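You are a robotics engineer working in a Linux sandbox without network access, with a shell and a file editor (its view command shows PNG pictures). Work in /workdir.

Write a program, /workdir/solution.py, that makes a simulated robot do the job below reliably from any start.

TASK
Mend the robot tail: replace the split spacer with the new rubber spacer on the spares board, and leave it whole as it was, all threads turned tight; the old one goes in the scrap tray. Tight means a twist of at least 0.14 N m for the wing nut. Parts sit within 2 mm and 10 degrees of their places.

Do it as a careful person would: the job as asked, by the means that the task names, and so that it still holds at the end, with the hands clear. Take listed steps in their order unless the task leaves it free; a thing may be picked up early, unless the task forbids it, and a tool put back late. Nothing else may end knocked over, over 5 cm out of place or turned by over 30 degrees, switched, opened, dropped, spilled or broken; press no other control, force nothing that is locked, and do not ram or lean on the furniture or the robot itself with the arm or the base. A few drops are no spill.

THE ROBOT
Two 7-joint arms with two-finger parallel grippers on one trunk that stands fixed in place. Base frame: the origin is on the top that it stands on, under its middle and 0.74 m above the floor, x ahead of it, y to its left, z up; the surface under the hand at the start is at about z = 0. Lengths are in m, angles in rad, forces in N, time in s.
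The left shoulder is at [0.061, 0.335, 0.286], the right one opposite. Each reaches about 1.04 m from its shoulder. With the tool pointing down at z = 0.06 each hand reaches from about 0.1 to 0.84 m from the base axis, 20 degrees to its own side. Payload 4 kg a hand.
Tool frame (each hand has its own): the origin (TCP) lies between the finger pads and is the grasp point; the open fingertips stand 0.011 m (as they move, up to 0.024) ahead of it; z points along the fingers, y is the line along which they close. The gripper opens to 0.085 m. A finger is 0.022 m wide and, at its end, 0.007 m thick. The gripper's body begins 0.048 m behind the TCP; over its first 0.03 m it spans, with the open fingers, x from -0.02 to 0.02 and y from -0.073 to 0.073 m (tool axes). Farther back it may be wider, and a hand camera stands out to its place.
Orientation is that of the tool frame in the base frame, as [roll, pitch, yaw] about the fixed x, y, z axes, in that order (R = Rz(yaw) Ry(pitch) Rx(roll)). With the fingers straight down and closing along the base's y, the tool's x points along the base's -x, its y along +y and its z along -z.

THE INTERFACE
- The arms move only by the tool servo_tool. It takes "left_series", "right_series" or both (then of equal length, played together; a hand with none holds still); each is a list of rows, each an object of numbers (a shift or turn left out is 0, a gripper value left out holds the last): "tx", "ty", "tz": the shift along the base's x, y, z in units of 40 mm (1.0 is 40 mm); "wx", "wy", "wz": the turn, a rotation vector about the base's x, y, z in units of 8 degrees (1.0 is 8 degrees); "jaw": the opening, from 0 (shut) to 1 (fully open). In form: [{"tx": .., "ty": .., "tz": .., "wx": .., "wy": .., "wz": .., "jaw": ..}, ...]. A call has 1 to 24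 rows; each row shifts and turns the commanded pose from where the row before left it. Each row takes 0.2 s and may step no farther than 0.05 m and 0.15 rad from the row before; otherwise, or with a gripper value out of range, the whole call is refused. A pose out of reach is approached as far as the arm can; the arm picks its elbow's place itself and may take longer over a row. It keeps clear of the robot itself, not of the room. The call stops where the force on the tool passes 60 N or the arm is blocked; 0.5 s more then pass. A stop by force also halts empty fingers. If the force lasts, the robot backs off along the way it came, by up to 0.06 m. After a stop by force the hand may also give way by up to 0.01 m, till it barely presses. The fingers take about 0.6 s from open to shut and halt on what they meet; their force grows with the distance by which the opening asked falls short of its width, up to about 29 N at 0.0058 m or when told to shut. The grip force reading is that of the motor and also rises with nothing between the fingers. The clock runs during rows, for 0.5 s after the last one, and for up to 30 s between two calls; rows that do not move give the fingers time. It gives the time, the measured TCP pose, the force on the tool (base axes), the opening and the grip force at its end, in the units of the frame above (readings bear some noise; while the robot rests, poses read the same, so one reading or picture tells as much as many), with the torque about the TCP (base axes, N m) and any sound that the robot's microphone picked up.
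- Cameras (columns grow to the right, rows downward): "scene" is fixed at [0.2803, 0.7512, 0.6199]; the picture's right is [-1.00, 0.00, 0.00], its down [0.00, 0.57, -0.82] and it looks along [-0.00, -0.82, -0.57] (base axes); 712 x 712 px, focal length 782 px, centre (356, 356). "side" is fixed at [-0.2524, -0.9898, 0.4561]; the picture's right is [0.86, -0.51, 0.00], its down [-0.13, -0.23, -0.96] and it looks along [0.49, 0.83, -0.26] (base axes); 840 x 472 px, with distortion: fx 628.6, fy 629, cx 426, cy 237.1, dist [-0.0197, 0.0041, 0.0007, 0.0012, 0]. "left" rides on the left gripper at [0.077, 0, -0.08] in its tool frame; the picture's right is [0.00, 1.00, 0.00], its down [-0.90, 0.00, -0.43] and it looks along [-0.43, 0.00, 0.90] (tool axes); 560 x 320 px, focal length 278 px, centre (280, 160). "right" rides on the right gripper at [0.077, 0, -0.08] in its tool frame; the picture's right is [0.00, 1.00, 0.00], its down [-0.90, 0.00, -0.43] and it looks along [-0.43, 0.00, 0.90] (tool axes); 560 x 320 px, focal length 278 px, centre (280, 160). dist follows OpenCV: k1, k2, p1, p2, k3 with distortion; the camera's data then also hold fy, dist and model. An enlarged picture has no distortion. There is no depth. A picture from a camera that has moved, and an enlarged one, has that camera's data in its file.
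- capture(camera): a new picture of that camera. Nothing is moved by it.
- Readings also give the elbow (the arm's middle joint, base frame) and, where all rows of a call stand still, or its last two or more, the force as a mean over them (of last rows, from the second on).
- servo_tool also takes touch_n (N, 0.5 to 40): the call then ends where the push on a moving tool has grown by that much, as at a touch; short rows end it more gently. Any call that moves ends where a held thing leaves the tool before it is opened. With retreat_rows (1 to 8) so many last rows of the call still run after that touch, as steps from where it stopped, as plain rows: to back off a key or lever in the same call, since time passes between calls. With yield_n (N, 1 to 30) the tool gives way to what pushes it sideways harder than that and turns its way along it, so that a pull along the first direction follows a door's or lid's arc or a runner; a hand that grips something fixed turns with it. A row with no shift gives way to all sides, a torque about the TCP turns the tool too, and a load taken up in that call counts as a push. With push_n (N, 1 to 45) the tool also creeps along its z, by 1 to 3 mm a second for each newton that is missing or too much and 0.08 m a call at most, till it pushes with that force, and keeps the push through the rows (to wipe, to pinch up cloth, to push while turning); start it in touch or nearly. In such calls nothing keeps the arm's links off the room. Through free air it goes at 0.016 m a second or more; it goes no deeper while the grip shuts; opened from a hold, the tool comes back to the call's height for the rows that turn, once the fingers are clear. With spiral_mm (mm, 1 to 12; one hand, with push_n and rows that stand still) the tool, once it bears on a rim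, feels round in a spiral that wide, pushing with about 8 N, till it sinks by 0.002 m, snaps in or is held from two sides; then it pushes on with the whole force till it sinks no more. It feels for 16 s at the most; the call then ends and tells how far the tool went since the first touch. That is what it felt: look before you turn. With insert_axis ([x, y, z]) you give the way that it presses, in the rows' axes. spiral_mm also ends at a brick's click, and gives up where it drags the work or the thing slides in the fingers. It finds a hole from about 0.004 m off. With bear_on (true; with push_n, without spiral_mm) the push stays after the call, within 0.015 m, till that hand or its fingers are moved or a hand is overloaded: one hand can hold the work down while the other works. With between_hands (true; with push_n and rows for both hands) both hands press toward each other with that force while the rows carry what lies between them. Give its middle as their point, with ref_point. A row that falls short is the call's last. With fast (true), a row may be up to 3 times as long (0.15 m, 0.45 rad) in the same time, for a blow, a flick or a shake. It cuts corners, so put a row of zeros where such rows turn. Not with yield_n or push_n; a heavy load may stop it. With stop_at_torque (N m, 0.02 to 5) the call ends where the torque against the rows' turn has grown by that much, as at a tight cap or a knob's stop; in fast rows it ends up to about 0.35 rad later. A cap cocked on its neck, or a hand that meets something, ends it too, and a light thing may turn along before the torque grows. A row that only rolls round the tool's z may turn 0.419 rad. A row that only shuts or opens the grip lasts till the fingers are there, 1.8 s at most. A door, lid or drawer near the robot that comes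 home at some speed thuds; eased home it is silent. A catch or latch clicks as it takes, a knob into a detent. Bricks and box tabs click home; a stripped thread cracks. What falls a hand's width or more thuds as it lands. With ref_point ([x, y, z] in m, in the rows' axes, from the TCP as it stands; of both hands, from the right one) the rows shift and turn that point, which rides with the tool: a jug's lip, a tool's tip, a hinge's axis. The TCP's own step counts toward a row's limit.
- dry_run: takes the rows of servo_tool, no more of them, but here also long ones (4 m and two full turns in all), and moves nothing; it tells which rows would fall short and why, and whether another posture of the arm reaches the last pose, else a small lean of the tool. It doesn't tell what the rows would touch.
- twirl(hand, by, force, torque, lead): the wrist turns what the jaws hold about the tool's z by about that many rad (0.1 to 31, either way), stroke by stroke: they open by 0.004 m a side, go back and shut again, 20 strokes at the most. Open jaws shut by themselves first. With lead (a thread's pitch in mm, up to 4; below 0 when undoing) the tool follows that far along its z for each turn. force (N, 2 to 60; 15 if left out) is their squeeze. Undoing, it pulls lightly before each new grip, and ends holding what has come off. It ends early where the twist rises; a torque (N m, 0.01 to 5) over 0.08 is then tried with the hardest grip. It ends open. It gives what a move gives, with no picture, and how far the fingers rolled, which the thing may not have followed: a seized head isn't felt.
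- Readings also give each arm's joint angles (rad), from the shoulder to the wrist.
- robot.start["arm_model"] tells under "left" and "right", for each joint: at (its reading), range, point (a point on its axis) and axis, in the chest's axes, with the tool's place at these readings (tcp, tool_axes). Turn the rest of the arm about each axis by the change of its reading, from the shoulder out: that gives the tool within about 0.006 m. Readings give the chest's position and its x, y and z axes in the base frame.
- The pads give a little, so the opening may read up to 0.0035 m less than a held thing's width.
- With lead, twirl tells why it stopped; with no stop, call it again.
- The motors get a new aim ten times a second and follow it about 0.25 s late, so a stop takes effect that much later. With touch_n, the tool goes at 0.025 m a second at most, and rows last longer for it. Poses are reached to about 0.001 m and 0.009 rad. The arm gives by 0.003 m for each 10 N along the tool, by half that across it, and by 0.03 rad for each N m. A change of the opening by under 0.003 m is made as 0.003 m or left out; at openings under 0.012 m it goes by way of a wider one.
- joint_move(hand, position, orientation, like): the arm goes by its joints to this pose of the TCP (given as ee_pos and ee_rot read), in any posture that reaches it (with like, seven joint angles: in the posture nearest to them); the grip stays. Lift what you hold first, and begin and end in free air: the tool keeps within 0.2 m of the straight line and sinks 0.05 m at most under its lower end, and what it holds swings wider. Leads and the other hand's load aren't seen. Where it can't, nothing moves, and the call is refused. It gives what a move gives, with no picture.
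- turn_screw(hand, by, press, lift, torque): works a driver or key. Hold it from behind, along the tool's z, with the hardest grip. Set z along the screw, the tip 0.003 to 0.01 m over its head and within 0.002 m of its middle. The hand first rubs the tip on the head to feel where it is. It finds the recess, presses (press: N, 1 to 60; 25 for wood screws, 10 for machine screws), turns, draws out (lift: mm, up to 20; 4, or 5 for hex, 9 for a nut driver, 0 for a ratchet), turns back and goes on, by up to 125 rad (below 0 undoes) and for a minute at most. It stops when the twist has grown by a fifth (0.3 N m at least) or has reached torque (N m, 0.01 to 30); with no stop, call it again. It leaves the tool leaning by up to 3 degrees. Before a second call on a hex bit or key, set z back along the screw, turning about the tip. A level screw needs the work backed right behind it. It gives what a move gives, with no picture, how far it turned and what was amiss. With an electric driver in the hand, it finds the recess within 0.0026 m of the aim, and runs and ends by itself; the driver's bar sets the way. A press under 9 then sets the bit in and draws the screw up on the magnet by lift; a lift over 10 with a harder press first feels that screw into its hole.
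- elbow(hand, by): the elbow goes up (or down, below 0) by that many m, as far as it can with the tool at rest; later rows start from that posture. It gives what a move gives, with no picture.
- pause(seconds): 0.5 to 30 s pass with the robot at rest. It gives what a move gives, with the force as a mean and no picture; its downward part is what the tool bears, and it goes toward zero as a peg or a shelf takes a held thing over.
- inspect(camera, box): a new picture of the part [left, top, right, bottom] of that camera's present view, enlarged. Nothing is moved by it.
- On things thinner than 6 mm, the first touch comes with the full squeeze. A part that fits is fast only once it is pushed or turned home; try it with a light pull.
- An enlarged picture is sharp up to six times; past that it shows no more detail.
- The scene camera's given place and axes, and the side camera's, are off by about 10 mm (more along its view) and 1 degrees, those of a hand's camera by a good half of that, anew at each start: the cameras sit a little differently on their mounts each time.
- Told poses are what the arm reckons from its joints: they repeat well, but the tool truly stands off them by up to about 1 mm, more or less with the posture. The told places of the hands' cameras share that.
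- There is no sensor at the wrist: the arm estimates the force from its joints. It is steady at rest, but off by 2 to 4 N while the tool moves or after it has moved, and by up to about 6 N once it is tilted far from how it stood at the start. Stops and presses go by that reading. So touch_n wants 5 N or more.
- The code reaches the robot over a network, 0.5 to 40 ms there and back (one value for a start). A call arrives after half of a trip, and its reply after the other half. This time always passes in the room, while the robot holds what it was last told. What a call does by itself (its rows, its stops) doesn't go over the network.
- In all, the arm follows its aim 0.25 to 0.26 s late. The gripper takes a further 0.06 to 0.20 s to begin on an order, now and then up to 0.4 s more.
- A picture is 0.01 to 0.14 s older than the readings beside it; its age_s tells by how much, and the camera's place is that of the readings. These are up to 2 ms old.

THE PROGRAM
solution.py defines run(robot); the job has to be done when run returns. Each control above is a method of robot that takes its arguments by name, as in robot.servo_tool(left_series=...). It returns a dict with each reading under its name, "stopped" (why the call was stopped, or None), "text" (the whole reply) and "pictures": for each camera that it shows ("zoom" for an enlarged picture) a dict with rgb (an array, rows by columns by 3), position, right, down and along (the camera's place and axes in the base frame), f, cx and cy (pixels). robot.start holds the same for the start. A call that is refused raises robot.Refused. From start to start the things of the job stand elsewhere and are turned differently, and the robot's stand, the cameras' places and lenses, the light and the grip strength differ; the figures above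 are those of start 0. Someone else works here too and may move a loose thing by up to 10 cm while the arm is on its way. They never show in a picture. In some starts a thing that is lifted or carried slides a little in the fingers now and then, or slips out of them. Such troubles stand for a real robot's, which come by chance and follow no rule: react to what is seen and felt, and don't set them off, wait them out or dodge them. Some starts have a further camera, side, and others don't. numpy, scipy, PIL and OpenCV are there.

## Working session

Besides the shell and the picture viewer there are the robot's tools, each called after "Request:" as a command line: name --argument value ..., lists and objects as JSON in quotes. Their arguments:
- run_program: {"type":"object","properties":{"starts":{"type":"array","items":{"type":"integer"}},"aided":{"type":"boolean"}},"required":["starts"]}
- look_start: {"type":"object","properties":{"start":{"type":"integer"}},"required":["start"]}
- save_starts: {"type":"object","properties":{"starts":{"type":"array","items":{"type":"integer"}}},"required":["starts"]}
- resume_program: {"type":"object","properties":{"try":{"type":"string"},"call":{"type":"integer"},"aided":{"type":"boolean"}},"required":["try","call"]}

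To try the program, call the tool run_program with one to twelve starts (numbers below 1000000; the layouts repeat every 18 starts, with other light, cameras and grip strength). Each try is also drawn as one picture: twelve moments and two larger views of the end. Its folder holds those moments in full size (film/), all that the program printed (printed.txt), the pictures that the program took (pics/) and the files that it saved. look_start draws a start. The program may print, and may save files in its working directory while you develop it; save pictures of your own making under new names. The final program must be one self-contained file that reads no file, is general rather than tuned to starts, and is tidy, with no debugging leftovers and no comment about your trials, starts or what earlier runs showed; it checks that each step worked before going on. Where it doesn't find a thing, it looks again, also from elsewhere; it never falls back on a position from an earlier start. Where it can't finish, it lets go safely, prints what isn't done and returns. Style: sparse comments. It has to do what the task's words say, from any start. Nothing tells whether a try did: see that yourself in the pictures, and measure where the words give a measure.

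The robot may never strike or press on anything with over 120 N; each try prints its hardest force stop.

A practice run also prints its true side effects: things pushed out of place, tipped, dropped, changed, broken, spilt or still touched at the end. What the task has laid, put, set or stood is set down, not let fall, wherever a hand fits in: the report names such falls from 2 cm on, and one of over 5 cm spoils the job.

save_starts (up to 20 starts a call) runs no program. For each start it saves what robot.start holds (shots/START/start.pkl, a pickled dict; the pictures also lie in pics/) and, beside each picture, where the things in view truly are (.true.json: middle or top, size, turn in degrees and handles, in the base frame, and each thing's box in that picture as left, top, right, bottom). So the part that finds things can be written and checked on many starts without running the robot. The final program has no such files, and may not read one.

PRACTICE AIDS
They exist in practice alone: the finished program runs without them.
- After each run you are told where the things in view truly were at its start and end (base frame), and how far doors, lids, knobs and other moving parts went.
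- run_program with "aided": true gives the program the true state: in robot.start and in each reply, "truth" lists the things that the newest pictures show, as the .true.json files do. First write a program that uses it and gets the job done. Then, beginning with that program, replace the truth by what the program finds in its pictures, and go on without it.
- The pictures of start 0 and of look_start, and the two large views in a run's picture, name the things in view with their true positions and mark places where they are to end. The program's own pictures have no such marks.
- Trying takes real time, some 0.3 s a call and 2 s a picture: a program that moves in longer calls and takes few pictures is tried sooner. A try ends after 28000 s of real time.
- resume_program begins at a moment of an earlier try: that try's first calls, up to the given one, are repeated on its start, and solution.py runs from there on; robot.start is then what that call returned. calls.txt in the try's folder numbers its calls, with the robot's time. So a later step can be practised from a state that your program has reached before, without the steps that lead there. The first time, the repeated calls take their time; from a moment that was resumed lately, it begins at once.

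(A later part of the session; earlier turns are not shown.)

```bash
cd /workdir; sed -n 1,520p dev/ctl.py
```

```text
# ---------------------------------------------------------------- arm

DOWN = np.diag([-1.0, 1.0, -1.0])
UPPER_ARM, FOREARM, WRIST = 0.421, 0.314, 0.31
MARGIN = 0.005


class Mishap(Exception):
    """A step went wrong in a way that a fresh look may mend."""


class NoRoom(Mishap):
    """None of the hand's poses for a step is clear and in reach."""


def hand_pose(p, twist, pitch=0.0):
    return pose(p, rot(Z * twist) @ rot(Y * pitch) @ DOWN)


def raised(T, dz):
    return pose(Z * dz) @ T


def at_height(T, z):
    return raised(T, z - T[2, 3])


def swing_twist(T):
    axis = np.cross(-Z, T[:3, 2])
    swing = axis * np.arctan2(norm(axis), -T[2, 2]) / (norm(axis) + 1e-12)
    return swing, yaw_of(rot(-swing) @ T[:3, :3] @ DOWN)


def level(T):
    """The hand's pose with the fingers set straight down."""
    return hand_pose(T[:3, 3], swing_twist(T)[1])


class Arm:
    def __init__(self, robot, side):
        self.robot, self.side = robot, side
        self.shoulder = np.add(robot.start['chest position'], robot.start['arm_model'][side]['point'][1])
        self.read(robot.start)
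        self.aim = self.T

    def read(self, reply):
        value = lambda name: reply[self.side + '_' + name]
        self.T = pose(value('ee_pos'), Rotation.from_euler('xyz', value('ee_rot')).as_matrix())
        self.force, self.torque = np.array(value('contact_force')), value('moment')[2]
        self.width, self.squeeze, self.roll = value('grip_width'), value('finger_force'), value('joint angles')[6]
        self.text = reply['text']
        self.time = reply['time_s']  #DEV

    def easy_twist(self, T):
        """The twist at which the wrist's roll is in the middle of its range."""
        wrist = apply(T, -WRIST * Z) - self.shoulder
        return np.arctan2(wrist[1], wrist[0]) + PI

    def twist(self, T):
        middle = self.easy_twist(T)
        return middle + wrap(swing_twist(T)[1] - middle)

    def strain(self, T):
        """How awkward a pose is for the arm; infinite where it is out of reach."""
        wrist = apply(T, -WRIST * Z) - self.shoulder
        d, roll = norm(wrist), self.twist(T) - self.easy_twist(T)
        if not 0.255 < d < 0.715 or abs(roll) > 2.55:
            return np.inf
        side = np.cross(Z, wrist) / norm(wrist[:2])
        elbow = rot(-side * np.arccos((UPPER_ARM ** 2 + d * d - FOREARM ** 2) / (2 * UPPER_ARM * d))) @ wrist * UPPER_ARM / d
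        bend = np.arctan2(np.cross(wrist - elbow, T[:3, 2]) @ side, (wrist - elbow) @ T[:3, 2])
        cramped = max(0, 0.3 - d) * 10 + max(0, d - 0.67) * 10 + max(0, 0.25 - bend) + max(0, bend - 1.7) * 4
        from_other_arm = norm(wrist[:2] + (0, 2 * self.shoulder[1]))
        return 0.3 * (roll / 2) ** 4 + 2 * (T[:3, 2] @ side) ** 2 + cramped + max(0, 0.19 - from_other_arm) * 40

    def between(self, start, goal, step, turn):
        (s0, t0), (s1, t1) = swing_twist(start), swing_twist(goal)
        by = wrap(t1 - t0)
        if abs(by) > 0.5 and self.side == 'left':
            by = self.twist(goal) - self.twist(start)
        shift = goal[:3, 3] - start[:3, 3]
        n = int(np.ceil(max(norm(shift) / step, (norm(s1 - s0) + abs(by)) / turn)))
        share = np.cumsum(np.r_[0.5, np.ones(n - 1), 0.5, 0.15] if n > 1 else [0.7, 0.3])
        return [pose(start[:3, 3] + f * shift, rot(s0 + f * (s1 - s0)) @ rot(Z * (t0 + f * by)) @ DOWN) for f in share / share[-1]]

    def rows(self, poses):
        T, rows = self.aim, []
        for goal in poses:
            shift, turn = np.round(goal[:3, 3] - T[:3, 3], 4), np.round(rotvec(goal[:3, :3] @ T[:3, :3].T), 3)
            T = pose(T[:3, 3] + shift, rot(turn) @ T[:3, :3])
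            rows.append(dict(zip(('tx', 'ty', 'tz', 'wx', 'wy', 'wz'), np.r_[shift / 0.04, turn / np.radians(8)].tolist())))
        return {self.side + '_series': rows}, T

    def can_reach(self, *goals):
        legs = [self.between(a, b, 0.3, 0.9) for a, b in zip((self.aim,) + goals, goals)]
        poses = [T for leg in legs for T in leg[:-2] + leg[-1:]]
        return len(poses) <= 24 and 'fall short' not in self.robot.dry_run(**self.rows(poses)[0])['text']

    def push(self, goal, step=0.04, turn=0.143, **options):
        """Go toward the goal; False if a touch ended the move."""
        poses = self.between(self.aim, goal, step, turn)
        for i in range(0, len(poses), 24):
            rows, end = self.rows(poses[i:i + 24])
            reply = self.robot.servo_tool(**rows, **options)
            self.read(reply)
            self.aim = self.T if reply['stopped'] else end
            if reply['stopped']:
                if 'as was asked' not in reply['stopped']:
                    raise Mishap(reply['stopped'])
                return False
        return True

    def move(self, goal, **pace):
        """A move through free air."""
        self.push(goal, **pace)
        error = self.T[:3, 3] - goal[:3, 3]
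        if norm(error) > 0.005 or norm(rotvec(self.T[:3, :3] @ goal[:3, :3].T)) > 0.04:
            self.aim = self.T
            raise Mishap('the hand fell short of its goal')
        self.aim = pose(0.4 * error) @ self.aim

    def settle(self, goal, **pace):
        """A move through free air that ends within a third of a millimetre sideways."""
        self.move(goal, **pace)
        for _ in range(2):
            if norm(self.T[:2, 3] - goal[:2, 3]) > 0.35 * MM:
                self.aim = pose(self.T[:3, 3], self.aim[:3, :3])
                self.push(goal)

    def feel(self, z, force=7, step=0.005, slack=2 * MM):
        """Go straight up or down to z; stops at a touch that lasts. Tells how far it fell short."""
        while True:
            before = self.T[2, 3]
            arrived = self.push(at_height(self.aim, z), step=step, touch_n=force)
            short = abs(self.T[2, 3] - z)
            if arrived or short < slack or abs(self.T[2, 3] - before) < 1.5 * MM:
                return short

    def jaws(self, width):
        self.read(self.robot.servo_tool(**{self.side + '_series': [{'jaw': float(min(width / 0.085, 1))}]}))


def finger_points(width):
    y, tips = width / 2, reach_of(width)
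    ends = [(x, y + d, tips) for x in (-0.011, 0, 0.011) for d in (0, 0.007)]
    flank = ((0.018, 0.014), (0.028, 0.03), (0.036, 0.045), (0, 0.045))
    return np.array(ends + [(x, y + d, tips - back) for x in (-0.014, 0.014) for d, back in flank])


def hand_points(width, margin=MARGIN):
    """Points on the hand's outside, in its own frame; all but the fingers' with some margin."""
    half, wrist = list(finger_points(width)), 0.048 + 2.4 * margin
    half += [(x * (0.022 + margin), d, margin - 0.048) for x in (-1, 1) for d in (0, 0.04, 0.072 + margin)]
    half += [(x, d, margin - 0.055) for x in (0.05, 0.07, 0.09, 0.1 + 2 * margin) for d in (0, 0.018, 0.03 + margin)]
    half += [(wrist * np.cos(a), wrist * np.sin(a), z) for a in np.arange(5) * PI / 4 for z in np.linspace(-0.09, -0.33, 7)]
    return np.vstack([half, np.multiply(half, [1, -1, 1])])


# ---------------------------------------------------------------- table

WOOD, BOARD, TRAY, GREY, ORANGE, OTHER, UNSEEN = range(7)
TINTS = np.array([(0, 0), (-0.27, -0.11), (0.75, -0.17), (-0.13, -0.22), (0.52, 0.58)])
CELL = 0.004
GRID = np.stack(np.meshgrid(np.arange(-0.04, 0.8, CELL), np.arange(-0.64, 0.72, CELL), [0.0], indexing='ij'), -1)[:, :, 0]


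def tint(rgb):
    logs = np.log(rgb + 8)
    return logs[..., :2] - logs[..., 1:]


def morph(mask, how, size):
    return cv2.morphologyEx(np.uint8(mask), how, cv2.getStructuringElement(cv2.MORPH_ELLIPSE, (size, size))) > 0


def blobs(mask, least):
    count, labels, stats, _ = cv2.connectedComponentsWithStats(np.uint8(mask))
    order = sorted(range(1, count), key=lambda i: -stats[i, cv2.CC_STAT_AREA])
    return [labels == i for i in order if stats[i, cv2.CC_STAT_AREA] >= least]


def hull(points, shape):
    mask = np.zeros(shape, np.uint8)
    cv2.fillConvexPoly(mask, cv2.convexHull(np.int32(np.clip(points, -4000, 4000))), 1)
    return mask > 0


def depth_in(mask):
    return cv2.distanceTransform(np.uint8(mask), cv2.DIST_L2, 5) * CELL


def distance_to(p):
    return norm(GRID[..., :2] - p[:2], axis=-1)


class Table:
    """What lies where on the table top, judged by colour against the bare wood."""

    def __init__(self, views):
        near = GRID[(abs(GRID[..., 0] - 0.24) < 0.12) & (abs(GRID[..., 1]) < 0.4)][::3]
        wood = np.vstack([view.colour(near) for view in views])
        self.tint, self.light = np.median(tint(wood), 0), np.median(wood.mean(1))
        self.label = np.full(GRID.shape[:2], UNSEEN)
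        self.tall = np.zeros(GRID.shape[:2], bool)

    def classify(self, rgb):
        gap = norm((tint(rgb) - self.tint)[..., None, :] - TINTS, axis=-1)
        label = gap.argmin(-1)
        return np.where(gap.min(-1) < np.array([0.13, 0.12, 0.45, 0.2, 0.4])[label], label, OTHER)

    def labels(self, view, known=()):
        """The picture's colour classes, with the fingers and the known things blanked."""
        label = self.classify(cv2.GaussianBlur(view.rgb, (0, 0), 0.8))
        hidden = np.zeros(label.shape, bool)
        for points in [apply(view.hand, finger_points(view.width) * (1, side, 1)) for side in (-1, 1)] + list(known):
            hidden |= hull(view.project(points), label.shape)
        return np.where(morph(hidden, cv2.MORPH_DILATE, 11), UNSEEN, label)

    def note(self, view, known, lasting=False):
        uv = view.project(GRID)
        col, row = np.int32(np.clip(uv + 0.5, 0, view.size - 1)).transpose(2, 0, 1)
        label = np.where(view.inside(uv), self.labels(view, known)[row, col], UNSEEN)
        self.label = np.where(label == UNSEEN, self.label, label)
        if lasting:
            for blob in blobs(morph((label != WOOD) & (label != UNSEEN) & (label != TRAY), cv2.MORPH_OPEN, 5), 0.02 / CELL ** 2):
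                self.tall |= morph(blob, cv2.MORPH_CLOSE, 13)
            self.tall = ~np.any(blobs(~self.tall, 0.01 / CELL ** 2), 0)

    def outline(self, label):
        found = blobs(morph(morph((self.label == label) & ~self.tall, cv2.MORPH_OPEN, 3), cv2.MORPH_CLOSE, 5), 0.002 / CELL ** 2)
        return morph(hull(np.argwhere(found[0])[:, ::-1], self.tall.shape), cv2.MORPH_DILATE, 3) if found else np.zeros_like(self.tall)

    def covers(self, label, p):
        return self.outline(label)[distance_to(p) < CELL].any()

    def heights(self, margin):
        """A guess at the heights; unknown things are taken to rise steeply from their outlines."""
        board, tray = self.outline(BOARD), self.outline(TRAY)
        strange = (self.label != WOOD) & ((self.label != UNSEEN) | (GRID[..., 0] > 0.5))
        strange = morph(strange & ~morph(board, cv2.MORPH_DILATE, 9) & ~tray, cv2.MORPH_OPEN, 3) | self.tall
        return np.maximum(np.maximum(0.008 * board, 0.032 * tray), strange * np.minimum(4 * margin + (1.4 + 120 * margin) * depth_in(strange), 0.6))

    def room(self):
        """How far each place is from anything but bare wood."""
        return np.minimum(depth_in(~morph(self.label != WOOD, cv2.MORPH_OPEN, 2)), depth_in(~self.tall) - 0.025)

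    def stand_place(self, views):
        """Where a grey column stands on a dark plate amid the wood."""
        places = GRID[::2, ::2].reshape(-1, 1, 3)
        circle = np.array([(np.cos(a), np.sin(a), 0) for a in np.arange(16) * PI / 8])
        score = 0
        for view in views:
            label = self.labels(view)
            dark = (label == GREY) & (view.rgb.mean(2) < 0.72 * self.light)
            for mask, points in ((dark, 0.046 * circle + 0.014 * Z), (label == WOOD, 0.085 * circle),
                                 ((label == GREY) & ~dark, np.outer(np.linspace(0.04, 0.11, 6), Z))):
                score = score + view.sample(np.float32(mask), view.project(places + points))[..., 0].mean(1)
        return places[score.argmax(), 0]


# ---------------------------------------------------------------- the tail

ROD_TOP, THREAD_START, PITCH, FREE_TURNS, HUB, TIGHT = 0.177, 0.155, 0.001, 7, 0.014, 0.14
ROD, PLATE, SPACER, TIP = rod_shape(), plate_shape(), spacer_shape(), tip_shape()
SQUEEZED = {SPACER: [SPACER, spacer_shape((1.02, 0.96, 1))], TIP: [tip_shape((1, 0.98, 1))]}
FINS = fins_shape([(28, 28), (25, 54), (22, 80)])
TAIL_PROFILE = [(0.047, 0.07), (0.042, 0.125), (0.035, 0.167), (0.014, 0.203)]
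TURNS = np.arange(-12, 12) * PI / 12
LEAN = (-0.56, 1.15)


class Part:
    def __init__(self, name, shape, width, seat, colour, period=None, tips=2.5 * MM, pitch=0.0, leans=(), slack=0.55, purity=0.75):
        """period: its symmetry; tips, pitch: how it is gripped; leans: how it may lie; slack: from what tilt it rights itself;
        purity: how much of it shows its colour at the least."""
        self.name, self.shape, self.width, self.seat, self.colour = name, shape, width, seat, colour
        self.period, self.tips, self.pitch, self.leans, self.slack, self.purity = period, tips, pitch, leans, slack, purity
        self.disc = shape is SPACER or period == 2 * PI
        grid = np.mgrid[-33:35:2, -33:35:2, 0:35:2].reshape(3, -1).T + 0.3
        self.filling = grid[shape.solid(grid)] * MM
        self.pose, self.on_tail = None, False

    @property
    def middle(self):
        return apply(self.pose, self.shape.middle)

    @property
    def stands(self):
        return self.pose[2, 2] > 0.7

    @property
    def upside_down(self):
        return self.pose[2, 2] < -0.9

    @property
    def heading(self):
        axis = self.pose[:3, 1 if self.upside_down else 2]
        return np.arctan2(axis[1], axis[0])

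    def bottom(self, T):
        return apply(T, self.shape.marks[:, :3] * MM)[:, 2].min()

    def points(self, T=None):
        return apply(self.pose if T is None else T, self.shape.marks[::5, :3] * MM)

    def leeway(self, sigma):
        return np.multiply(sigma, [1, 1, 1, 1, 1, 1 if self.period else 1e-3])

    def grip(self, turn, pitch=0.0, tips=None):
        """The hand's pose in the part's frame, with the lowest corner of the pads at the height tips."""
        x = -0.012 * pitch
        height = (self.tips if tips is None else tips) + (0.011 - abs(x)) * abs(np.sin(pitch))
        return hand_pose(Z * height, turn, pitch) @ pose((-x, 0, -reach_of(self.width)))

    def grips(self):
        """Ways to take it, each with its cost."""
        if not self.stands:
            return [] if self.disc else self.side_grips()
        turns = [(0, turn) for turn in TURNS]
        if self.period == PI:
            turns = [(0, -PI / 2), (0, PI / 2)]
        elif self.period:
            turns = [(2 * abs(d), turn + d) for turn in (0, PI) for d in (-0.5, 0, 0.5)]
        if self.on_tail:
            return [(cost + 0.2 * (pitch < 0), self.grip(turn, pitch)) for cost, turn in turns for pitch in {self.pitch, -self.pitch}]
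        weight = 12 if self.period else 2
        return [(cost + weight * abs(abs(pitch) - self.pitch) + 0.2 * (pitch < 0) + 300 * more, self.grip(turn, pitch, self.tips + more))
                for cost, turn in turns for pitch in np.arange(-3, 4) * 0.25 for more in (0, 1.5 * MM, 3 * MM)]

    def side_grips(self):
        """Ways to take it where it lies on its side: aslant to stand it up, or else just to lay it better."""
        dip = -self.pose[2, 2]
        askew = 0 if self.period else 40 * abs(dip)
        if self.period and dip < 0.3:
            ways = [(0, 0.013, PI, 0)]
        else:
            ways = [(askew, 0.013 - 0.009 * dip, PI, LEAN[0]), (askew + 0.5, 0.013 - 0.009 * dip, 0, 1.0 + 0.25 * np.clip(dip, 0, 0.6))]
        ways += [(9 + 3 * abs(pitch), 0.009, turn, pitch) for turn in (0, PI) for pitch in np.arange(-3, 4) * 0.25]
        frame = lambda along: inv(self.pose) @ upright(apply(self.pose, Z * along), self.bottom(self.pose), self.heading)
        return [(cost + 300 * tips, frame(along) @ self.grip(turn, pitch, tips)) for cost, along, turn, pitch in ways for tips in (MM, 2 * MM)]

    def at_origin(self, R):
        """Its pose when it touches the ground at the origin, turned by R."""
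        T = pose(R=R) @ pose(-self.shape.middle)
        return raised(T, -self.bottom(T))

    def rests(self, xy):
        """Ways in which it may lie near xy."""
        yaws = np.arange(0, self.period, PI / 12) if self.period else [0.0]
        poses = [upright(xy, z, yaw) for z in (0, 0.008, 0.014) for yaw in yaws]
        for tilt, roll in self.leans:
            T = self.at_origin(rot(Y * tilt) @ rot(Z * (PI / 2 + roll)))
            poses += [upright(xy, z, yaw) @ T for z in (0, 0.011)[:1 + (tilt > 1.5)] for yaw in TURNS[::1 + (tilt < 1.5)]]
        return poses


class Job:
    def __init__(self, robot):
        self.robot = robot
        self.arm, self.other_arm = Arm(robot, 'left'), Arm(robot, 'right')
        self.troubles = (Mishap, robot.Refused, ValueError, cv2.error)
        self.mount = CAMERA
        self.stand = self.table = self.tray = self.held = self.in_hand = None
        segment = [(PI / 2, -0.5)] + [(0.43, roll) for roll in TURNS[::3]]
        spacer = [(0.43, 0), (0.9, 0), (PI / 2, 0)]
        nut = [(PI / 2, -0.25), (PI / 2, 0), (PI / 2, 0.25), (2.22, 0), (PI, 0)]
        self.tip = Part('tip', TIP, 0.018, 0.167, ORANGE, tips=3 * MM, leans=[(PI / 2, 0)], slack=0.15, purity=0.5)
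        self.nut = Part('wing nut', nut_shape(), 0.034, 0.149, GREY, period=PI, leans=nut, slack=0.6, purity=0.25)
        self.upper = Part('top segment', segment_shape(16), 0.032, 0.131, GREY, period=2 * PI, tips=3.5 * MM, leans=segment)
        self.spacer = Part('top spacer', SPACER, 0.033, 0.121, ORANGE, tips=2 * MM, leans=spacer)
        self.lower = Part('second segment', segment_shape(19), 0.038, 0.105, GREY, period=2 * PI, tips=5.5 * MM, leans=segment)
        self.split = Part('split spacer', SPACER, 0.033, 0.096, OTHER, tips=1.5 * MM, pitch=0.5, leans=spacer, purity=0.25)
        self.new = Part('new spacer', SPACER, 0.033, 0.096, ORANGE, leans=spacer)
        self.stack = [self.tip, self.nut, self.upper, self.spacer, self.lower]
        self.parts = self.stack + [self.split, self.new]

    # ------------------------------------------------------------ getting about

    def loose_parts(self, but=None):
        return [p for p in self.parts if p.pose is not None and not p.on_tail and p not in (self.held, but)]

    def terrain(self, target=None, tail=True, margin=MARGIN):
        """The height of everything that the hand must keep over, except the part that it is after."""
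        H = self.table.heights(margin)
        if self.tray is not None:
            H[(abs(apply(inv(self.tray), GRID)[..., :2]) < (0.049, 0.039)).all(-1)] = 0
        if target is not None and not target.on_tail:
            H[(distance_to(target.middle) < target.shape.radius + 0.012) & (H > 0.009) & ~self.table.outline(TRAY)] = 0
        for part in self.loose_parts(target):
            footprint = hull((part.points()[:, 1::-1] - GRID[0, 0, 1::-1]) / CELL + 0.5, H.shape)
            H = np.maximum(H, morph(footprint, cv2.MORPH_DILATE, 3) * part.points()[:, 2].max())
        if tail:
            local = apply(inv(self.stand), GRID)
            H = np.maximum(H, 0.014 * (abs(local).max(-1) < 0.055))
            girth = np.where((local[..., 0] > 0) & (abs(local[..., 1]) < 0.012), 1, 0.74 if target else 1)
            for radius, height in TAIL_PROFILE:
                H = np.maximum(H, height * (norm(local, axis=-1) < radius * girth))
        return H

    def clearance(self, T, H, points):
        P = apply(T, points)
        i, j = np.clip(np.int32((P[:, :2] - GRID[0, 0, :2]) / CELL + 0.5), 0, np.array(H.shape) - 1).T
        return (P[:, 2] - H[i, j]).min()

    def choose(self, options, H, width, margin=MARGIN):
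        """The cheapest of the (cost, hand pose) options that is clear and in reach."""
        points = np.vstack([hand_points(width, margin), hand_points(width + 0.014, margin)])
        ranked = sorted(((cost + self.arm.strain(T), T) for cost, T in options), key=lambda o: o[0])
        clear = (T for cost, T in ranked if cost < np.inf and T[2, 2] < -0.38 and self.clearance(T, H, points) > 0.5 * MM)
        for _, T in zip(range(25), clear):
            if any(self.arm.can_reach(*route) for route in self.routes(T)):
                return T
        raise NoRoom('no clear pose is in reach')

    def routes(self, goal):
        """Ways up, across and down to a pose: the direct one, then one on which the hand goes upright."""
        arm, H = self.arm, self.terrain()
        points = hand_points(arm.width)
        if self.held:
            points = np.vstack([points, self.held.points(self.in_hand)])

        def across(start, end):
            way = arm.between(at_height(start, 0), at_height(end, 0), 0.008, 0.1)
            high = max([0.012 - self.clearance(T, H, points) for T in way] + [start[2, 3], end[2, 3]])
            while high < 0.26 and min(norm(apply(raised(T, high), -WRIST * Z) - arm.shoulder) for T in way) < 0.26:
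                high += 0.02
            return [at_height(start, high), at_height(end, high)]

        yield across(arm.aim, goal) + [goal]
        if max(arm.aim[2, 2], goal[2, 2]) > -0.99:
            leave, arrive = across(arm.aim, level(arm.aim)), across(level(goal), goal)
            yield leave + across(leave[1], arrive[0]) + arrive + [goal]

    def travel(self, goal):
        """Go to a pose in free air."""
        arm, routes = self.arm, list(self.routes(goal))
        for T in next((route for route in routes if len(routes) > 1 and arm.can_reach(*route)), routes[0]):
            if not np.allclose(T, arm.aim, atol=0.002):
                arm.move(T, step=0.04 if abs(T[2, 3] - arm.aim[2, 3]) < 0.003 and not self.held else 0.025)

    def rise(self, z):
        """Go up to this height, with the hand upright and within easy reach."""
        arm = self.arm
        out = (arm.aim[:3, 3] - arm.shoulder) * (1, 1, 0)
        T = pose(-out * max(0, 1 - 0.55 / norm(out))) @ level(arm.aim)
        if self.stand is not None and T[2, 3] < 0.3:
            self.travel(raised(T, max(0, 0.04 - self.clearance(T, self.terrain(), hand_points(arm.width)))))
        arm.move(at_height(T, z))

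    def take_posture(self):
        """Bring the arm, high over the table, into the posture from which it reaches best."""
        self.rise(0.4)
        self.arm.read(self.robot.joint_move(hand='left', position=[0.22, 0.12, 0.4], orientation=[PI, 0, PI + 0.1], like=[0.9, -0.2, 0, 1.7, 0, 1.6, 2.2]))
        self.arm.aim = self.arm.T

    def hover(self, p, z):
        """Point the hand at a place on the table from about this far, from straight above if it can."""
        now, options = self.arm.twist(self.arm.aim), []
        for twist, pitch, more in product(TURNS, (0, 0.3, 0.6), (0, 0.05, 0.1, 0.15, 0.2)):
            T = hand_pose((p[0], p[1], 0), twist, pitch) @ pose(-Z * (z + more))
            sight = apply(inv(self.stand), np.linspace(p, (T @ self.mount)[:3, 3], 20))
            hidden = ((norm(sight[:, :2], axis=1) < 0.04) & (sight[:, 2] < 0.17)).sum()
            options.append((0.1 * abs(self.arm.twist(T) - now) + 5 * more + 2 * pitch + hidden * (hidden < 8), T))
        self.travel(self.choose(options, self.terrain() + 0.02, self.arm.width))

    # ------------------------------------------------------------ looking

    def picture(self, points=None, margin=0.012):
        """The hand camera's whole view, or the part of it round these points."""
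        if points is None:
            picture = self.robot.capture(camera='left')['pictures']['left']
        else:
            whole = View(self.robot.start['pictures']['left'], np.zeros(3), self.mount, 0)
            whole.hand = self.arm.T
            whole.set_mount(self.mount)
            uv, aspect = whole.project(points), whole.size / whole.size[1]
            half = (np.ptp(uv, axis=0) / 2 / aspect).max() + margin * whole.f / norm(points.mean(0) - whole.eye)
            half = aspect * np.clip(half, whole.size[1] / 10, whole.size[1] / 2)
            centre = np.clip((uv.min(0) + uv.max(0)) / 2, half, whole.size - half)
            picture = self.robot.inspect(camera='left', box=np.int32(np.r_[centre - half, centre + half]).tolist())['pictures']['zoom']
        return View(picture, self.arm.T[:3, 3], self.mount, self.arm.width)

    def known_things(self, view, but=None):
        things = [part.points() for part in self.loose_parts(but)]
        if self.held:
            things.append(self.held.points(view.hand @ self.in_hand))
        things.append(apply(self.stand, PLATE.marks[:, :3] * MM * 1.1))
        for radius, height in TAIL_PROFILE:
            things.append(apply(self.stand, np.vstack([ring(radius - 0.004, z, 0.01)[:, :3] for z in (0, height)])))
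        return things

    def map_table(self):
        view = self.picture()
        self.table.note(view, self.known_things(view))
        return view

    def survey(self):
        views = []
        for y in (0.12, -0.16):
            self.rise(0.4)
            self.arm.move(hand_pose((0.22, y, 0.4), 0.1))
            views.append(self.picture())
        return views

    def move_stand(self, T):
        for part in self.parts:
            if part.on_tail:
                part.pose = T @ inv(self.stand) @ part.pose
        self.stand = T

    def occluders(self, view):
        return [(self.held.shape, view.hand @ self.in_hand)] if self.held else []

    def fit_plate(self, view, T, yaws, span):
        guesses = [T @ upright((0, 0), 0, yaw) for yaw in yaws]
        score, T = locate(view, PLATE, guesses, span, (0.01, 0.01, 3e-4, 1e-4, 1e-4, 0.1), self.occluders(view))
        return score, upright(T[:2, 3], 0, yaw_of(T))

    def fin_side(self, views, T):
        """The stand's pose turned by quarters till its x axis points along the fins."""
```

```bash
cd /workdir; sed -n 520,900p dev/ctl.py
```

```text
        """The stand's pose turned by quarters till its x axis points along the fins."""
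        quarters = [T @ upright((0, 0), 0, k * PI / 2) for k in range(4)]
        return max(quarters, key=lambda Q: sum(slide(view, FINS, Q, 0.002, self.occluders(view))[0] for view in views))

    def rough_stand(self, views):
        place = upright(self.table.stand_place(views))
        return max((self.fit_plate(view, place, np.arange(9) * PI / 18, 0.035) for view in views), key=lambda fit: fit[0])[1]

    def calibrate(self, stand):
        """Find the tail and the camera's true mount together, from five sides."""
        middle = self.arm.easy_twist(hand_pose(stand[:3, 3], 0))
        yaws, views, found = np.arange(9) * PI / 18, [], []
        for turn, aside, z in ((-PI / 2, 0.05, 0.3), (-PI / 2, 0, 0.245), (0, 0, 0.245), (PI / 2, 0, 0.245), (PI / 2, -0.05, 0.3)):
            goal = hand_pose(stand[:3, 3] + Z * z, middle + turn) @ pose(Y * aside)
            if not views:
                self.arm.move(at_height(goal, 0.36))
            self.arm.move(goal)
            view = self.picture(apply(stand, np.vstack([PLATE.marks[:, :3] * MM, Z * 0.205])), 0.02)
            plate_score, stand = locate(view, PLATE, [stand @ upright((0, 0), 0, yaw) for yaw in yaws], 0.025, (0.01, 0.01, 0.005, 0.01, 0.01, 0.1))
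            tip_score, tip = locate(view, self.tip.shape, [raised(stand, self.tip.seat)], 0.015, (0.01, 0.01, 0.005, 0.01, 0.01, 1e-4))
            note('cal', plate_score, tip_score, stand[:3, 3], tip[:3, 3]); sketch(view, 'cal', (PLATE, stand), (self.tip.shape, tip))  #DEV
            if min(plate_score, tip_score) < 0.45:
                raise Mishap('the tail is not where it seemed')
            views.append(view)
            found += [matches(view, PLATE, stand, 2.5), matches(view, self.tip.shape, tip, 2.5)]
            stand, yaws = upright(stand[:2, 3], 0, yaw_of(stand)), [0]
        self.mount, stand = self.fit_mount(views, found, stand)
        self.stand = self.fin_side(views, stand)

    def fit_mount(self, views, found, stand):
        """The mount and the stand's pose that agree best with the edges of the plate and the tip in all these views."""
        sigma = np.array([0.005] * 3 + [0.01] * 3 + [0.01, 0.01, 0.05, 0.001, 0.001])

        def sights(x):
            d = x * sigma
            T = stand @ upright(d[6:8], 0, d[8])
            for view in views:
                view.set_mount(nudged(CAMERA, d[:6]))
                yield view, PLATE, T @ upright(d[9:])
                yield view, self.tip.shape, raised(T, self.tip.seat)

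        def errors(x):
            return np.concatenate([misfit(view, T, edges) for (view, _, T), edges in zip(sights(x), found)])

        x = np.zeros(11)
        for scales in ((100, 30, 10, 5, 3, 2, 2), (2, 2), (2, 2)):
            x = solve(errors, x, 0.3 * np.concatenate([edges[3] for edges in found]), scales)
            found = [matches(view, shape, T, 4) for view, shape, T in sights(x)]
        note('mount', x * sigma * 1000, np.array([agreement(edges, 2.5) for edges in found]))  #DEV
        if min(agreement(edges, 2.5) for edges in found) < 0.35:
            raise Mishap('the tail moved while it was measured')
        d = x * sigma
        return nudged(CAMERA, d[:6]), stand @ upright(d[6:8], 0, d[8])

    def see_stand(self):
        """Measure the stand from over it; look for it afresh if it has been moved."""
        for _ in range(3):
            view = self.picture(apply(self.stand, PLATE.marks[:, :3] * MM), 0.025)
            score, T = self.fit_plate(view, self.stand, np.arange(-2, 3) * 0.1, 0.02)
            note('stand', score, T[:2, 3] - self.stand[:2, 3], np.degrees(yaw_of(T))); sketch(view, 'stand', (PLATE, T))  #DEV
            if score > 0.5:
                return self.move_stand(T)
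            back = self.arm.aim
            views = self.survey()
            place = self.rough_stand(views)[:3, 3]
            self.arm.move(hand_pose(place + 0.3 * Z, self.arm.easy_twist(hand_pose(place, 0))))
            view = self.picture(apply(upright(place), PLATE.marks[:, :3] * MM), 0.035)
            score, T = self.fit_plate(view, upright(place), np.arange(9) * PI / 18, 0.025)
            if score > 0.5:
                self.move_stand(self.fin_side(views + [view], T))
                for view in views:
                    self.table.note(view, self.known_things(view))
                raise Mishap('the tail has been moved')
            self.travel(back)
        raise Mishap('the tail is not to be seen')

    def see_rod(self):
        self.see_stand()
        view = self.picture(apply(self.stand, [Z * 0.16, Z * ROD_TOP]))
        score, T = locate(view, ROD, [self.stand], 0.002, (0.002, 0.002, 1e-5, 1e-5, 1e-5, 1e-4), self.occluders(view))
        note('rod', score, T[:2, 3] - self.stand[:2, 3]); sketch(view, 'rod', (ROD, T))  #DEV
        if score > 0.4 and norm(T[:2, 3] - self.stand[:2, 3]) < 0.002:
            self.move_stand(upright(T[:2, 3], 0, yaw_of(self.stand)))

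    def looks_right(self, view, part, score, T, others=()):
        """Whether a fit has the part's outline and colour."""
        inside = hull(view.project(part.points(T)), view.rgb.shape[:2])
        orange = (self.table.classify(view.rgb[inside][::7]) == ORANGE).mean() if inside.any() else 0.0
        least = 0.45 if part is not self.nut else 0.36 if T[2, 2] > 0.7 else 0.3
        good = score > least and (orange > 0.25) == (part.colour == ORANGE)
        note('fit', part.name, good, score, orange, T[:3, 3], np.degrees(T[:2, 2]), np.degrees(yaw_of(T)), truth(part, T)); sketch(view, part.name, (part.shape, T, others))  #DEV
        return good

    def stands_out(self, view, part, score, T):
        """Whether a fit is a thing of its own in the part's colour, rather than a piece of something larger."""
        inside = view.colour(apply(T, part.filling))
        own = inside[self.table.classify(inside) == part.colour]
        if len(own) <= part.purity * len(inside):
            return False
        body, r = hull(view.project(part.points(T)), view.rgb.shape[:2]), int(0.008 * view.f / norm(T[:3, 3] - view.eye))
        around = view.rgb[morph(body, cv2.MORPH_DILATE, 2 * r + 1) & ~morph(body, cv2.MORPH_DILATE, r + 1)]
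        label = self.table.classify(around)
        alike = (label == part.colour) & (abs(np.log((around.mean(1) + 8) / (np.median(own.mean(1)) + 8))) < 0.35)
        note('   stands out', len(own) / len(inside), alike.mean(), np.bincount(label).max() / len(label))  #DEV
        return alike.mean() < 0.35 and (score > 0.45 or np.bincount(label).max() > 0.7 * len(label))

    def fit(self, view, part, guesses, span, sigma, others=(), afresh=False):
        """The part's best fit in a picture, or None."""
        groups = [list(group) for _, group in groupby(guesses, lambda T: round(T[2, 2], 1))]
        fits = [locate(view, part.shape, group, span, part.leeway(sigma), others, keep=min(6, 2 + len(group) // 4)) for group in groups]
        score, T = max(fits, key=lambda fit: fit[0] - 20 * min(0.006, abs(part.bottom(fit[1]) - self.floors(part, fit[1])).min()))
        gap, sight = part.bottom(T) - self.floors(part, T).max(), view.eye - apply(T, part.shape.middle)
        if T[2, 2] < 0.3 and gap < 0.012:
            T = pose(sight * -gap / sight[2]) @ T
        return T if self.looks_right(view, part, score, T, others) and (not afresh or self.stands_out(view, part, score, T)) else None

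    def floors(self, part, T):
        """The heights of the table and of the board, tray or plate under a part."""
        middle = apply(T, part.shape.middle)
        on_plate = abs(apply(inv(self.stand), middle))[:2].max() < 0.052
        return np.array([0, 0.008 * self.table.covers(BOARD, middle), 0.004 * self.table.covers(TRAY, middle), 0.014 * on_plate])

    def see(self, part):
        """Measure a part where it is believed to be; False if it isn't there."""
        view = self.picture(part.points(), 0.016)
        if part.on_tail:
            T = self.fit(view, part, [part.pose], 0.008, (0.005, 0.005, 0.001, 0.02, 0.02, 0.2), [(ROD, self.stand)])
            if T is None or abs(T[2, 3] - part.pose[2, 3]) > 0.004:
                return False
            self.move_stand(pose(np.r_[T[:2, 3] - self.stand[:2, 3], 0]) @ self.stand)
        else:
            T = self.fit(view, part, [part.pose], 0.012, (0.005, 0.005, 0.002, 0.05, 0.05, 0.2), [(PLATE, self.stand)])
        if T is not None:
            part.pose = self.levelled(part, T)
        return T is not None

    def levelled(self, part, T):
        """A pose that is level within the measuring error, made exactly so."""
        if T[2, 2] < np.cos(0.09):
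            return T
        middle = apply(T, part.shape.middle)
        return upright(middle, middle[2] - part.shape.middle[2], yaw_of(T))

    def see_hold(self):
        """Measure how the held part sits in the fingers."""
        part = self.held
        view = self.picture(part.points(self.arm.T @ self.in_hand), 0.014)
        was = view.hand @ self.in_hand
        pads = view.hand @ pose(Z * 0.018)
        slid = [pads @ pose(R=rot(Y * a)) @ inv(pads) @ raised(was, dz) for a in np.arange(-3, 4) * 0.17 for dz in (-0.004, 0, 0.005)]
        fits = []
        for shape in SQUEEZED.get(part.shape, [part.shape]):
            score, T = locate(view, shape, [was], 0.003, part.leeway((0.004, 0.004, 1e-4, 0.005, 0.005, 0.15)))
            fits.append((score + 0.05, T))
            fits.append(locate(view, shape, slid, 0.008, part.leeway((0.004, 0.004, 0.003, 0.1, 0.1, 0.2)), keep=5))
        score, T = max(fits, key=lambda fit: fit[0])
        note('   fits', np.array([f[0] for f in fits]))  #DEV
        if not self.looks_right(view, part, score, T):
            self.unload()
            raise Mishap('the %s was not seen in the fingers' % part.name)
        note('hold', part.name, (inv(view.hand) @ T)[:3, 3] - self.in_hand[:3, 3], np.degrees(rotvec((inv(was) @ T)[:3, :3])))  #DEV
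        self.in_hand = inv(view.hand) @ T

    def find_on_rod(self, part):
        if any(p.on_tail and p is not part and p.seat >= part.seat for p in self.parts):
            return False
        self.hover(self.stand[:3, 3], 0.25)
        self.see_stand()
        heights = np.r_[np.arange(part.seat, ROD_TOP, 0.004), ROD_TOP]
        yaws = np.arange(0, part.period, PI / 8) if part.period else [0]
        view = self.picture(np.vstack([part.points(raised(self.stand, z)) for z in heights[[0, -1]]]))
        guesses = [self.stand @ upright((0, 0), z, yaw) for z in heights for yaw in yaws]
        T = self.fit(view, part, guesses, 0.001, (0.001, 0.001, 0.003, 0.05, 0.05, 0.2), [(ROD, self.stand)])
        if T is None or norm(T[:2, 3] - self.stand[:2, 3]) > 0.003 or T[2, 3] < part.seat - 0.003:
            return False
        part.pose, part.on_tail = self.levelled(part, T), True
        return True

    def candidates(self, view, part):
        """Places of patches in a whole picture that have about the part's colour and size."""
        label = self.table.labels(view, self.known_things(view, part))
        mask = label == ORANGE if part.colour == ORANGE else (label == GREY) | (label == OTHER)
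        places = []
        for blob in blobs(morph(morph(mask, cv2.MORPH_CLOSE, 3), cv2.MORPH_OPEN, 2), 8):
            P = view.ground(np.argwhere(blob)[:, ::-1].astype(float), 0.01)
            around = label[morph(blob, cv2.MORPH_DILATE, 15) & ~blob]
            in_the_open = distance_to(P.mean(0))[~self.table.tall].min() < 0.025 and np.isin(around, (WOOD, BOARD, TRAY, UNSEEN)).mean() > 0.45
            if 0.012 < np.ptp(P, axis=0).max() < 0.08 and in_the_open:
                places.append(P.mean(0))
        return places

    def likely_places(self, part, views):
        """Where a part may be, as one look after another suggests; last of all, round the foot of the tail."""
        tail, last = self.stand[:3, 3], [] if part.pose is None else [part.middle]
        lookouts = last + [tail + d for d in ((0, 0.12, 0), (0, -0.12, 0), (0.1, 0.25, 0), (0.05, -0.28, 0))] + [(0.25, 0.2, 0), (0.25, -0.1, 0)]
        nearness = lambda p: sum(norm(p - q) for q in last)
        for view in list(views) + lookouts:
            if not isinstance(view, View):
                try:
                    self.hover(view, 0.28)
                except NoRoom:
                    continue
                view = self.map_table()
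            note('candidates', np.array(self.candidates(view, part))); sketch(view, 'seek')  #DEV
            yield from sorted(self.candidates(view, part), key=nearness)
        yield from sorted(tail + ring(0.055, 0.015, 1)[:, :3], key=nearness)

    def find(self, part, views=()):
        """Look for a part: on the rod, round its last place, then all over the table."""
        if part.pose is not None and norm(part.middle[:2] - self.stand[:2, 3]) < 0.03 and self.find_on_rod(part):
            return
        part.on_tail, tried = False, []
        for p in self.likely_places(part, views):
            if sum(norm(p - q) < 0.02 for q in tried) > 1 or norm(p[:2] - self.arm.shoulder[:2]) > 0.75:
                continue
            tried.append(p)
            try:
                self.hover(p, 0.12)
            except NoRoom:
                continue
            view = self.picture(p + np.array([-X, X, -Y, Y]) * 0.025, 0.015)
            T = self.fit(view, part, part.rests(p), 0.02, (0.005, 0.005, 0.003, 0.1, 0.1, 0.2), [(PLATE, self.stand)], afresh=True)
            if T is not None and all(norm(apply(T, part.shape.middle) - other.middle) > 0.008 for other in self.loose_parts(part)):
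                part.pose = self.levelled(part, T)
                return
        raise Mishap('the %s is not to be found' % part.name)

    def see_tray(self):
        """The middle of the tray's floor, with x along its length."""
        for attempt in range(3):
            cells = GRID[self.table.outline(TRAY)]
            if len(cells):
                self.hover(cells.mean(0), 0.24)
                view = self.map_table()
                label = self.table.labels(view, self.known_things(view)[-5:])
                for blob in blobs(morph(label == TRAY, cv2.MORPH_CLOSE, 5), 1000)[:1]:
                    rim = view.ground(np.argwhere(blob)[:, ::-1].astype(float), 0.027)
                    centre, size, angle = cv2.minAreaRect(np.float32(rim[:, :2]))
                    note('tray', centre, size, angle); sketch(view, 'tray')  #DEV
                    if min(size) > 0.08 and max(size) > 0.1:
                        return upright(centre, 0.004, np.radians(angle) + PI / 2 * (size[1] > size[0]))
            if attempt or not len(cells):
                for view in self.survey():
                    self.table.note(view, self.known_things(view))
        raise Mishap('the scrap tray is not to be found')

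    # ------------------------------------------------------------ taking and setting down

    def seats(self, part):
        """The poses that a part may have on the tail, each with its cost."""
        turns = [0] if part.period == 2 * PI else TURNS
        cost = lambda turn: 2 * abs(wrap(turn, PI / 2)) if part.shape is SPACER else 0.3 * abs(turn) if part.period else 0
        return [(cost(turn), self.stand @ upright((0, 0), part.seat, turn)) for turn in turns]

    def goals(self, part, place):
        """Some of the poses in which a part may end, to judge its grips by."""
        if place == self.put_on:
            return [T for _, T in self.seats(part)[::3]]
        tray = GRID[self.table.outline(TRAY)]
        return [upright(tray.mean(0), 0, turn) for turn in TURNS[::3]] if place == self.scrap and len(tray) else []

    def approach(self, part, goals=()):
        """Bring the open hand over a part and measure it from there; gives the grip."""
        for _ in range(3):
            later = lambda G: min([self.arm.strain(goal @ G) for goal in goals] + [5]) if goals and part.stands else 0
            options = [(cost + later(G), part.pose @ G) for cost, G in part.grips()]
            T = self.choose(options, self.terrain(part, not part.on_tail), part.width)
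            was = part.pose
            self.travel(at_height(T, 0.245) if part.on_tail else raised(T, 0.055))
            self.arm.jaws(part.width + 0.014)
            if not self.see(part):
                self.find(part)
            elif norm(part.pose[:3, 3] - was[:3, 3]) < 0.006 and norm(rotvec((inv(was) @ part.pose)[:3, :3])) < 0.12:
                return inv(was) @ T
        raise Mishap('the %s does not stay in its place' % part.name)

    def descend(self, T):
        """Lower the open fingers round a part."""
        self.arm.move(at_height(T, self.arm.aim[2, 3]))
        if self.arm.feel(T[2, 3] + 0.008) > 0.003:
            raise Mishap('something is under the fingers')
        self.arm.settle(raised(T, 0.006))
        if self.arm.feel(T[2, 3], step=0.003) > 2.5 * MM:
            raise Mishap('something is under the fingers')

    def holds(self, part):
        return -0.0045 < self.arm.width - part.width < 0.0015 and self.arm.squeeze > 3

    def take(self, part, goals):
        arm = self.arm
        if part is self.nut and part.on_tail:
            self.spin_nut(2 * PI * max(1, round((THREAD_START - part.pose[2, 3]) / PITCH) + 0.3))
        if not part.on_tail and self.table.covers(TRAY, part.middle):
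            self.tray = self.see_tray()
        for cramped in (False, True):
            try:
                if part.disc and not part.stands:
                    self.topple(part)
                grip = self.approach(part, goals)
                break
            except NoRoom:
                if cramped or part.on_tail:
                    raise
                self.fetch(part)
        self.descend(part.pose @ grip)
        arm.jaws(part.width - 0.0045 if part.shape is SPACER else 0)
        note('gripped', part.name, arm.width, arm.squeeze, (inv(part.pose @ grip) @ arm.T)[:3, 3], arm.force)  #DEV
        if not self.holds(part):
            raise Mishap('the fingers missed the %s' % part.name)
        if not part.period:
            part.pose = part.pose @ upright((0, 0), 0, np.arctan2(-grip[0, 1], grip[1, 1]))
        self.held, self.in_hand = part, inv(arm.T) @ part.pose
        self.in_hand[1, 3] -= apply(self.in_hand, part.shape.middle)[1]
        if part.on_tail:
            self.draw_off(part)
        else:
            arm.move(raised(arm.aim, 0.04), step=0.012)

    def fetch(self, part):
        """Grab a part anyhow where there is no room for a proper grip, and put it in the open."""
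        arm, points, options = self.arm, part.points(), []
        frame, width = upright(part.middle, max(0, points[:, 2].min())), 2 * part.shape.radius
        H, hand = self.terrain(part), hand_points(width + 0.006)
        for turn, pitch, tips, back in product(TURNS, np.arange(-4, 5) * 0.22, (1.5 * MM, 4 * MM), (-0.006, 0, 0.006)):
            T = frame @ part.grip(turn, pitch, tips) @ pose(X * back)
            tight = min(6, -300 * min(0, self.clearance(T, H, hand)))
            options.append((2 * abs(pitch) + 300 * tips + 200 * abs(back) + 50 * np.ptp(points @ T[:3, 1]) + tight, T))
        T = self.choose(options, self.terrain(part, margin=0), width - 0.008, margin=0)
        self.travel(raised(T, 0.055))
        arm.jaws(width + 0.006)
        self.descend(T)
        arm.jaws(0)
        note('fetched', part.name, arm.width)  #DEV
        if arm.width < 0.003:
            raise Mishap('the fingers missed the %s' % part.name)
        self.held, self.in_hand = part, inv(arm.T) @ part.pose
        arm.move(raised(arm.aim, 0.04), step=0.012)
        self.unload()
        self.find(part)

    def topple(self, part):
        """Push over a disc that stands on its rim."""
        arm, H = self.arm, self.terrain(part)
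        frames = [upright(part.middle, part.middle[2] + 0.006, part.heading + turn) for turn in (0, PI)]
        frames = [F for F in frames if not H[distance_to(apply(F, 0.025 * X)) < 0.025].any()]
        T = self.choose([(0, F @ hand_pose((-0.023, 0, reach_of(0)), turn)) for F in frames for turn in (-PI / 2, PI / 2)], H, 0)
        self.travel(raised(T, 0.04))
        arm.jaws(0)
        self.descend(T)
        arm.push(pose(1.1 * (part.middle - T[:3, 3]) * (1, 1, 0)) @ T, step=0.005, touch_n=8)
        arm.move(raised(arm.aim, 0.05), step=0.02)
        arm.jaws(0.05)
        self.find(part)

    def draw_off(self, part):
        arm, start, load = self.arm, self.arm.aim, self.arm.force[2]
        clear = start[2, 3] + ROD_TOP + 0.012 - part.pose[2, 3]
        if part is self.tip:
            arm.push(raised(start, 0.012), step=0.004)
            free = arm.force[2] > load - 8
        else:
            free = arm.feel(clear, force=8) < 0.004
        note('drawn', free, arm.force, arm.text[-40:])  #DEV
        if not free:
            arm.feel(start[2, 3])
            self.release()
            raise Mishap('the %s sticks on the rod' % part.name)
        part.on_tail = False
        arm.move(at_height(arm.aim, clear + 0.01), step=0.015)

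    def release(self, spread=0.014):
        self.held.pose = self.arm.T @ self.in_hand
        width, self.held = max(self.held.width, self.arm.width), None
        self.arm.jaws(width + spread)

    def set_down(self, place, ground=0.0, spread=0.014):
        """Lower the held part from over its place till the ground bears it, and let go."""
        arm, part = self.arm, self.held
        self.travel(raised(place @ inv(self.in_hand), 0.05))
        self.see_hold()
        goal = place @ inv(self.in_hand)
```

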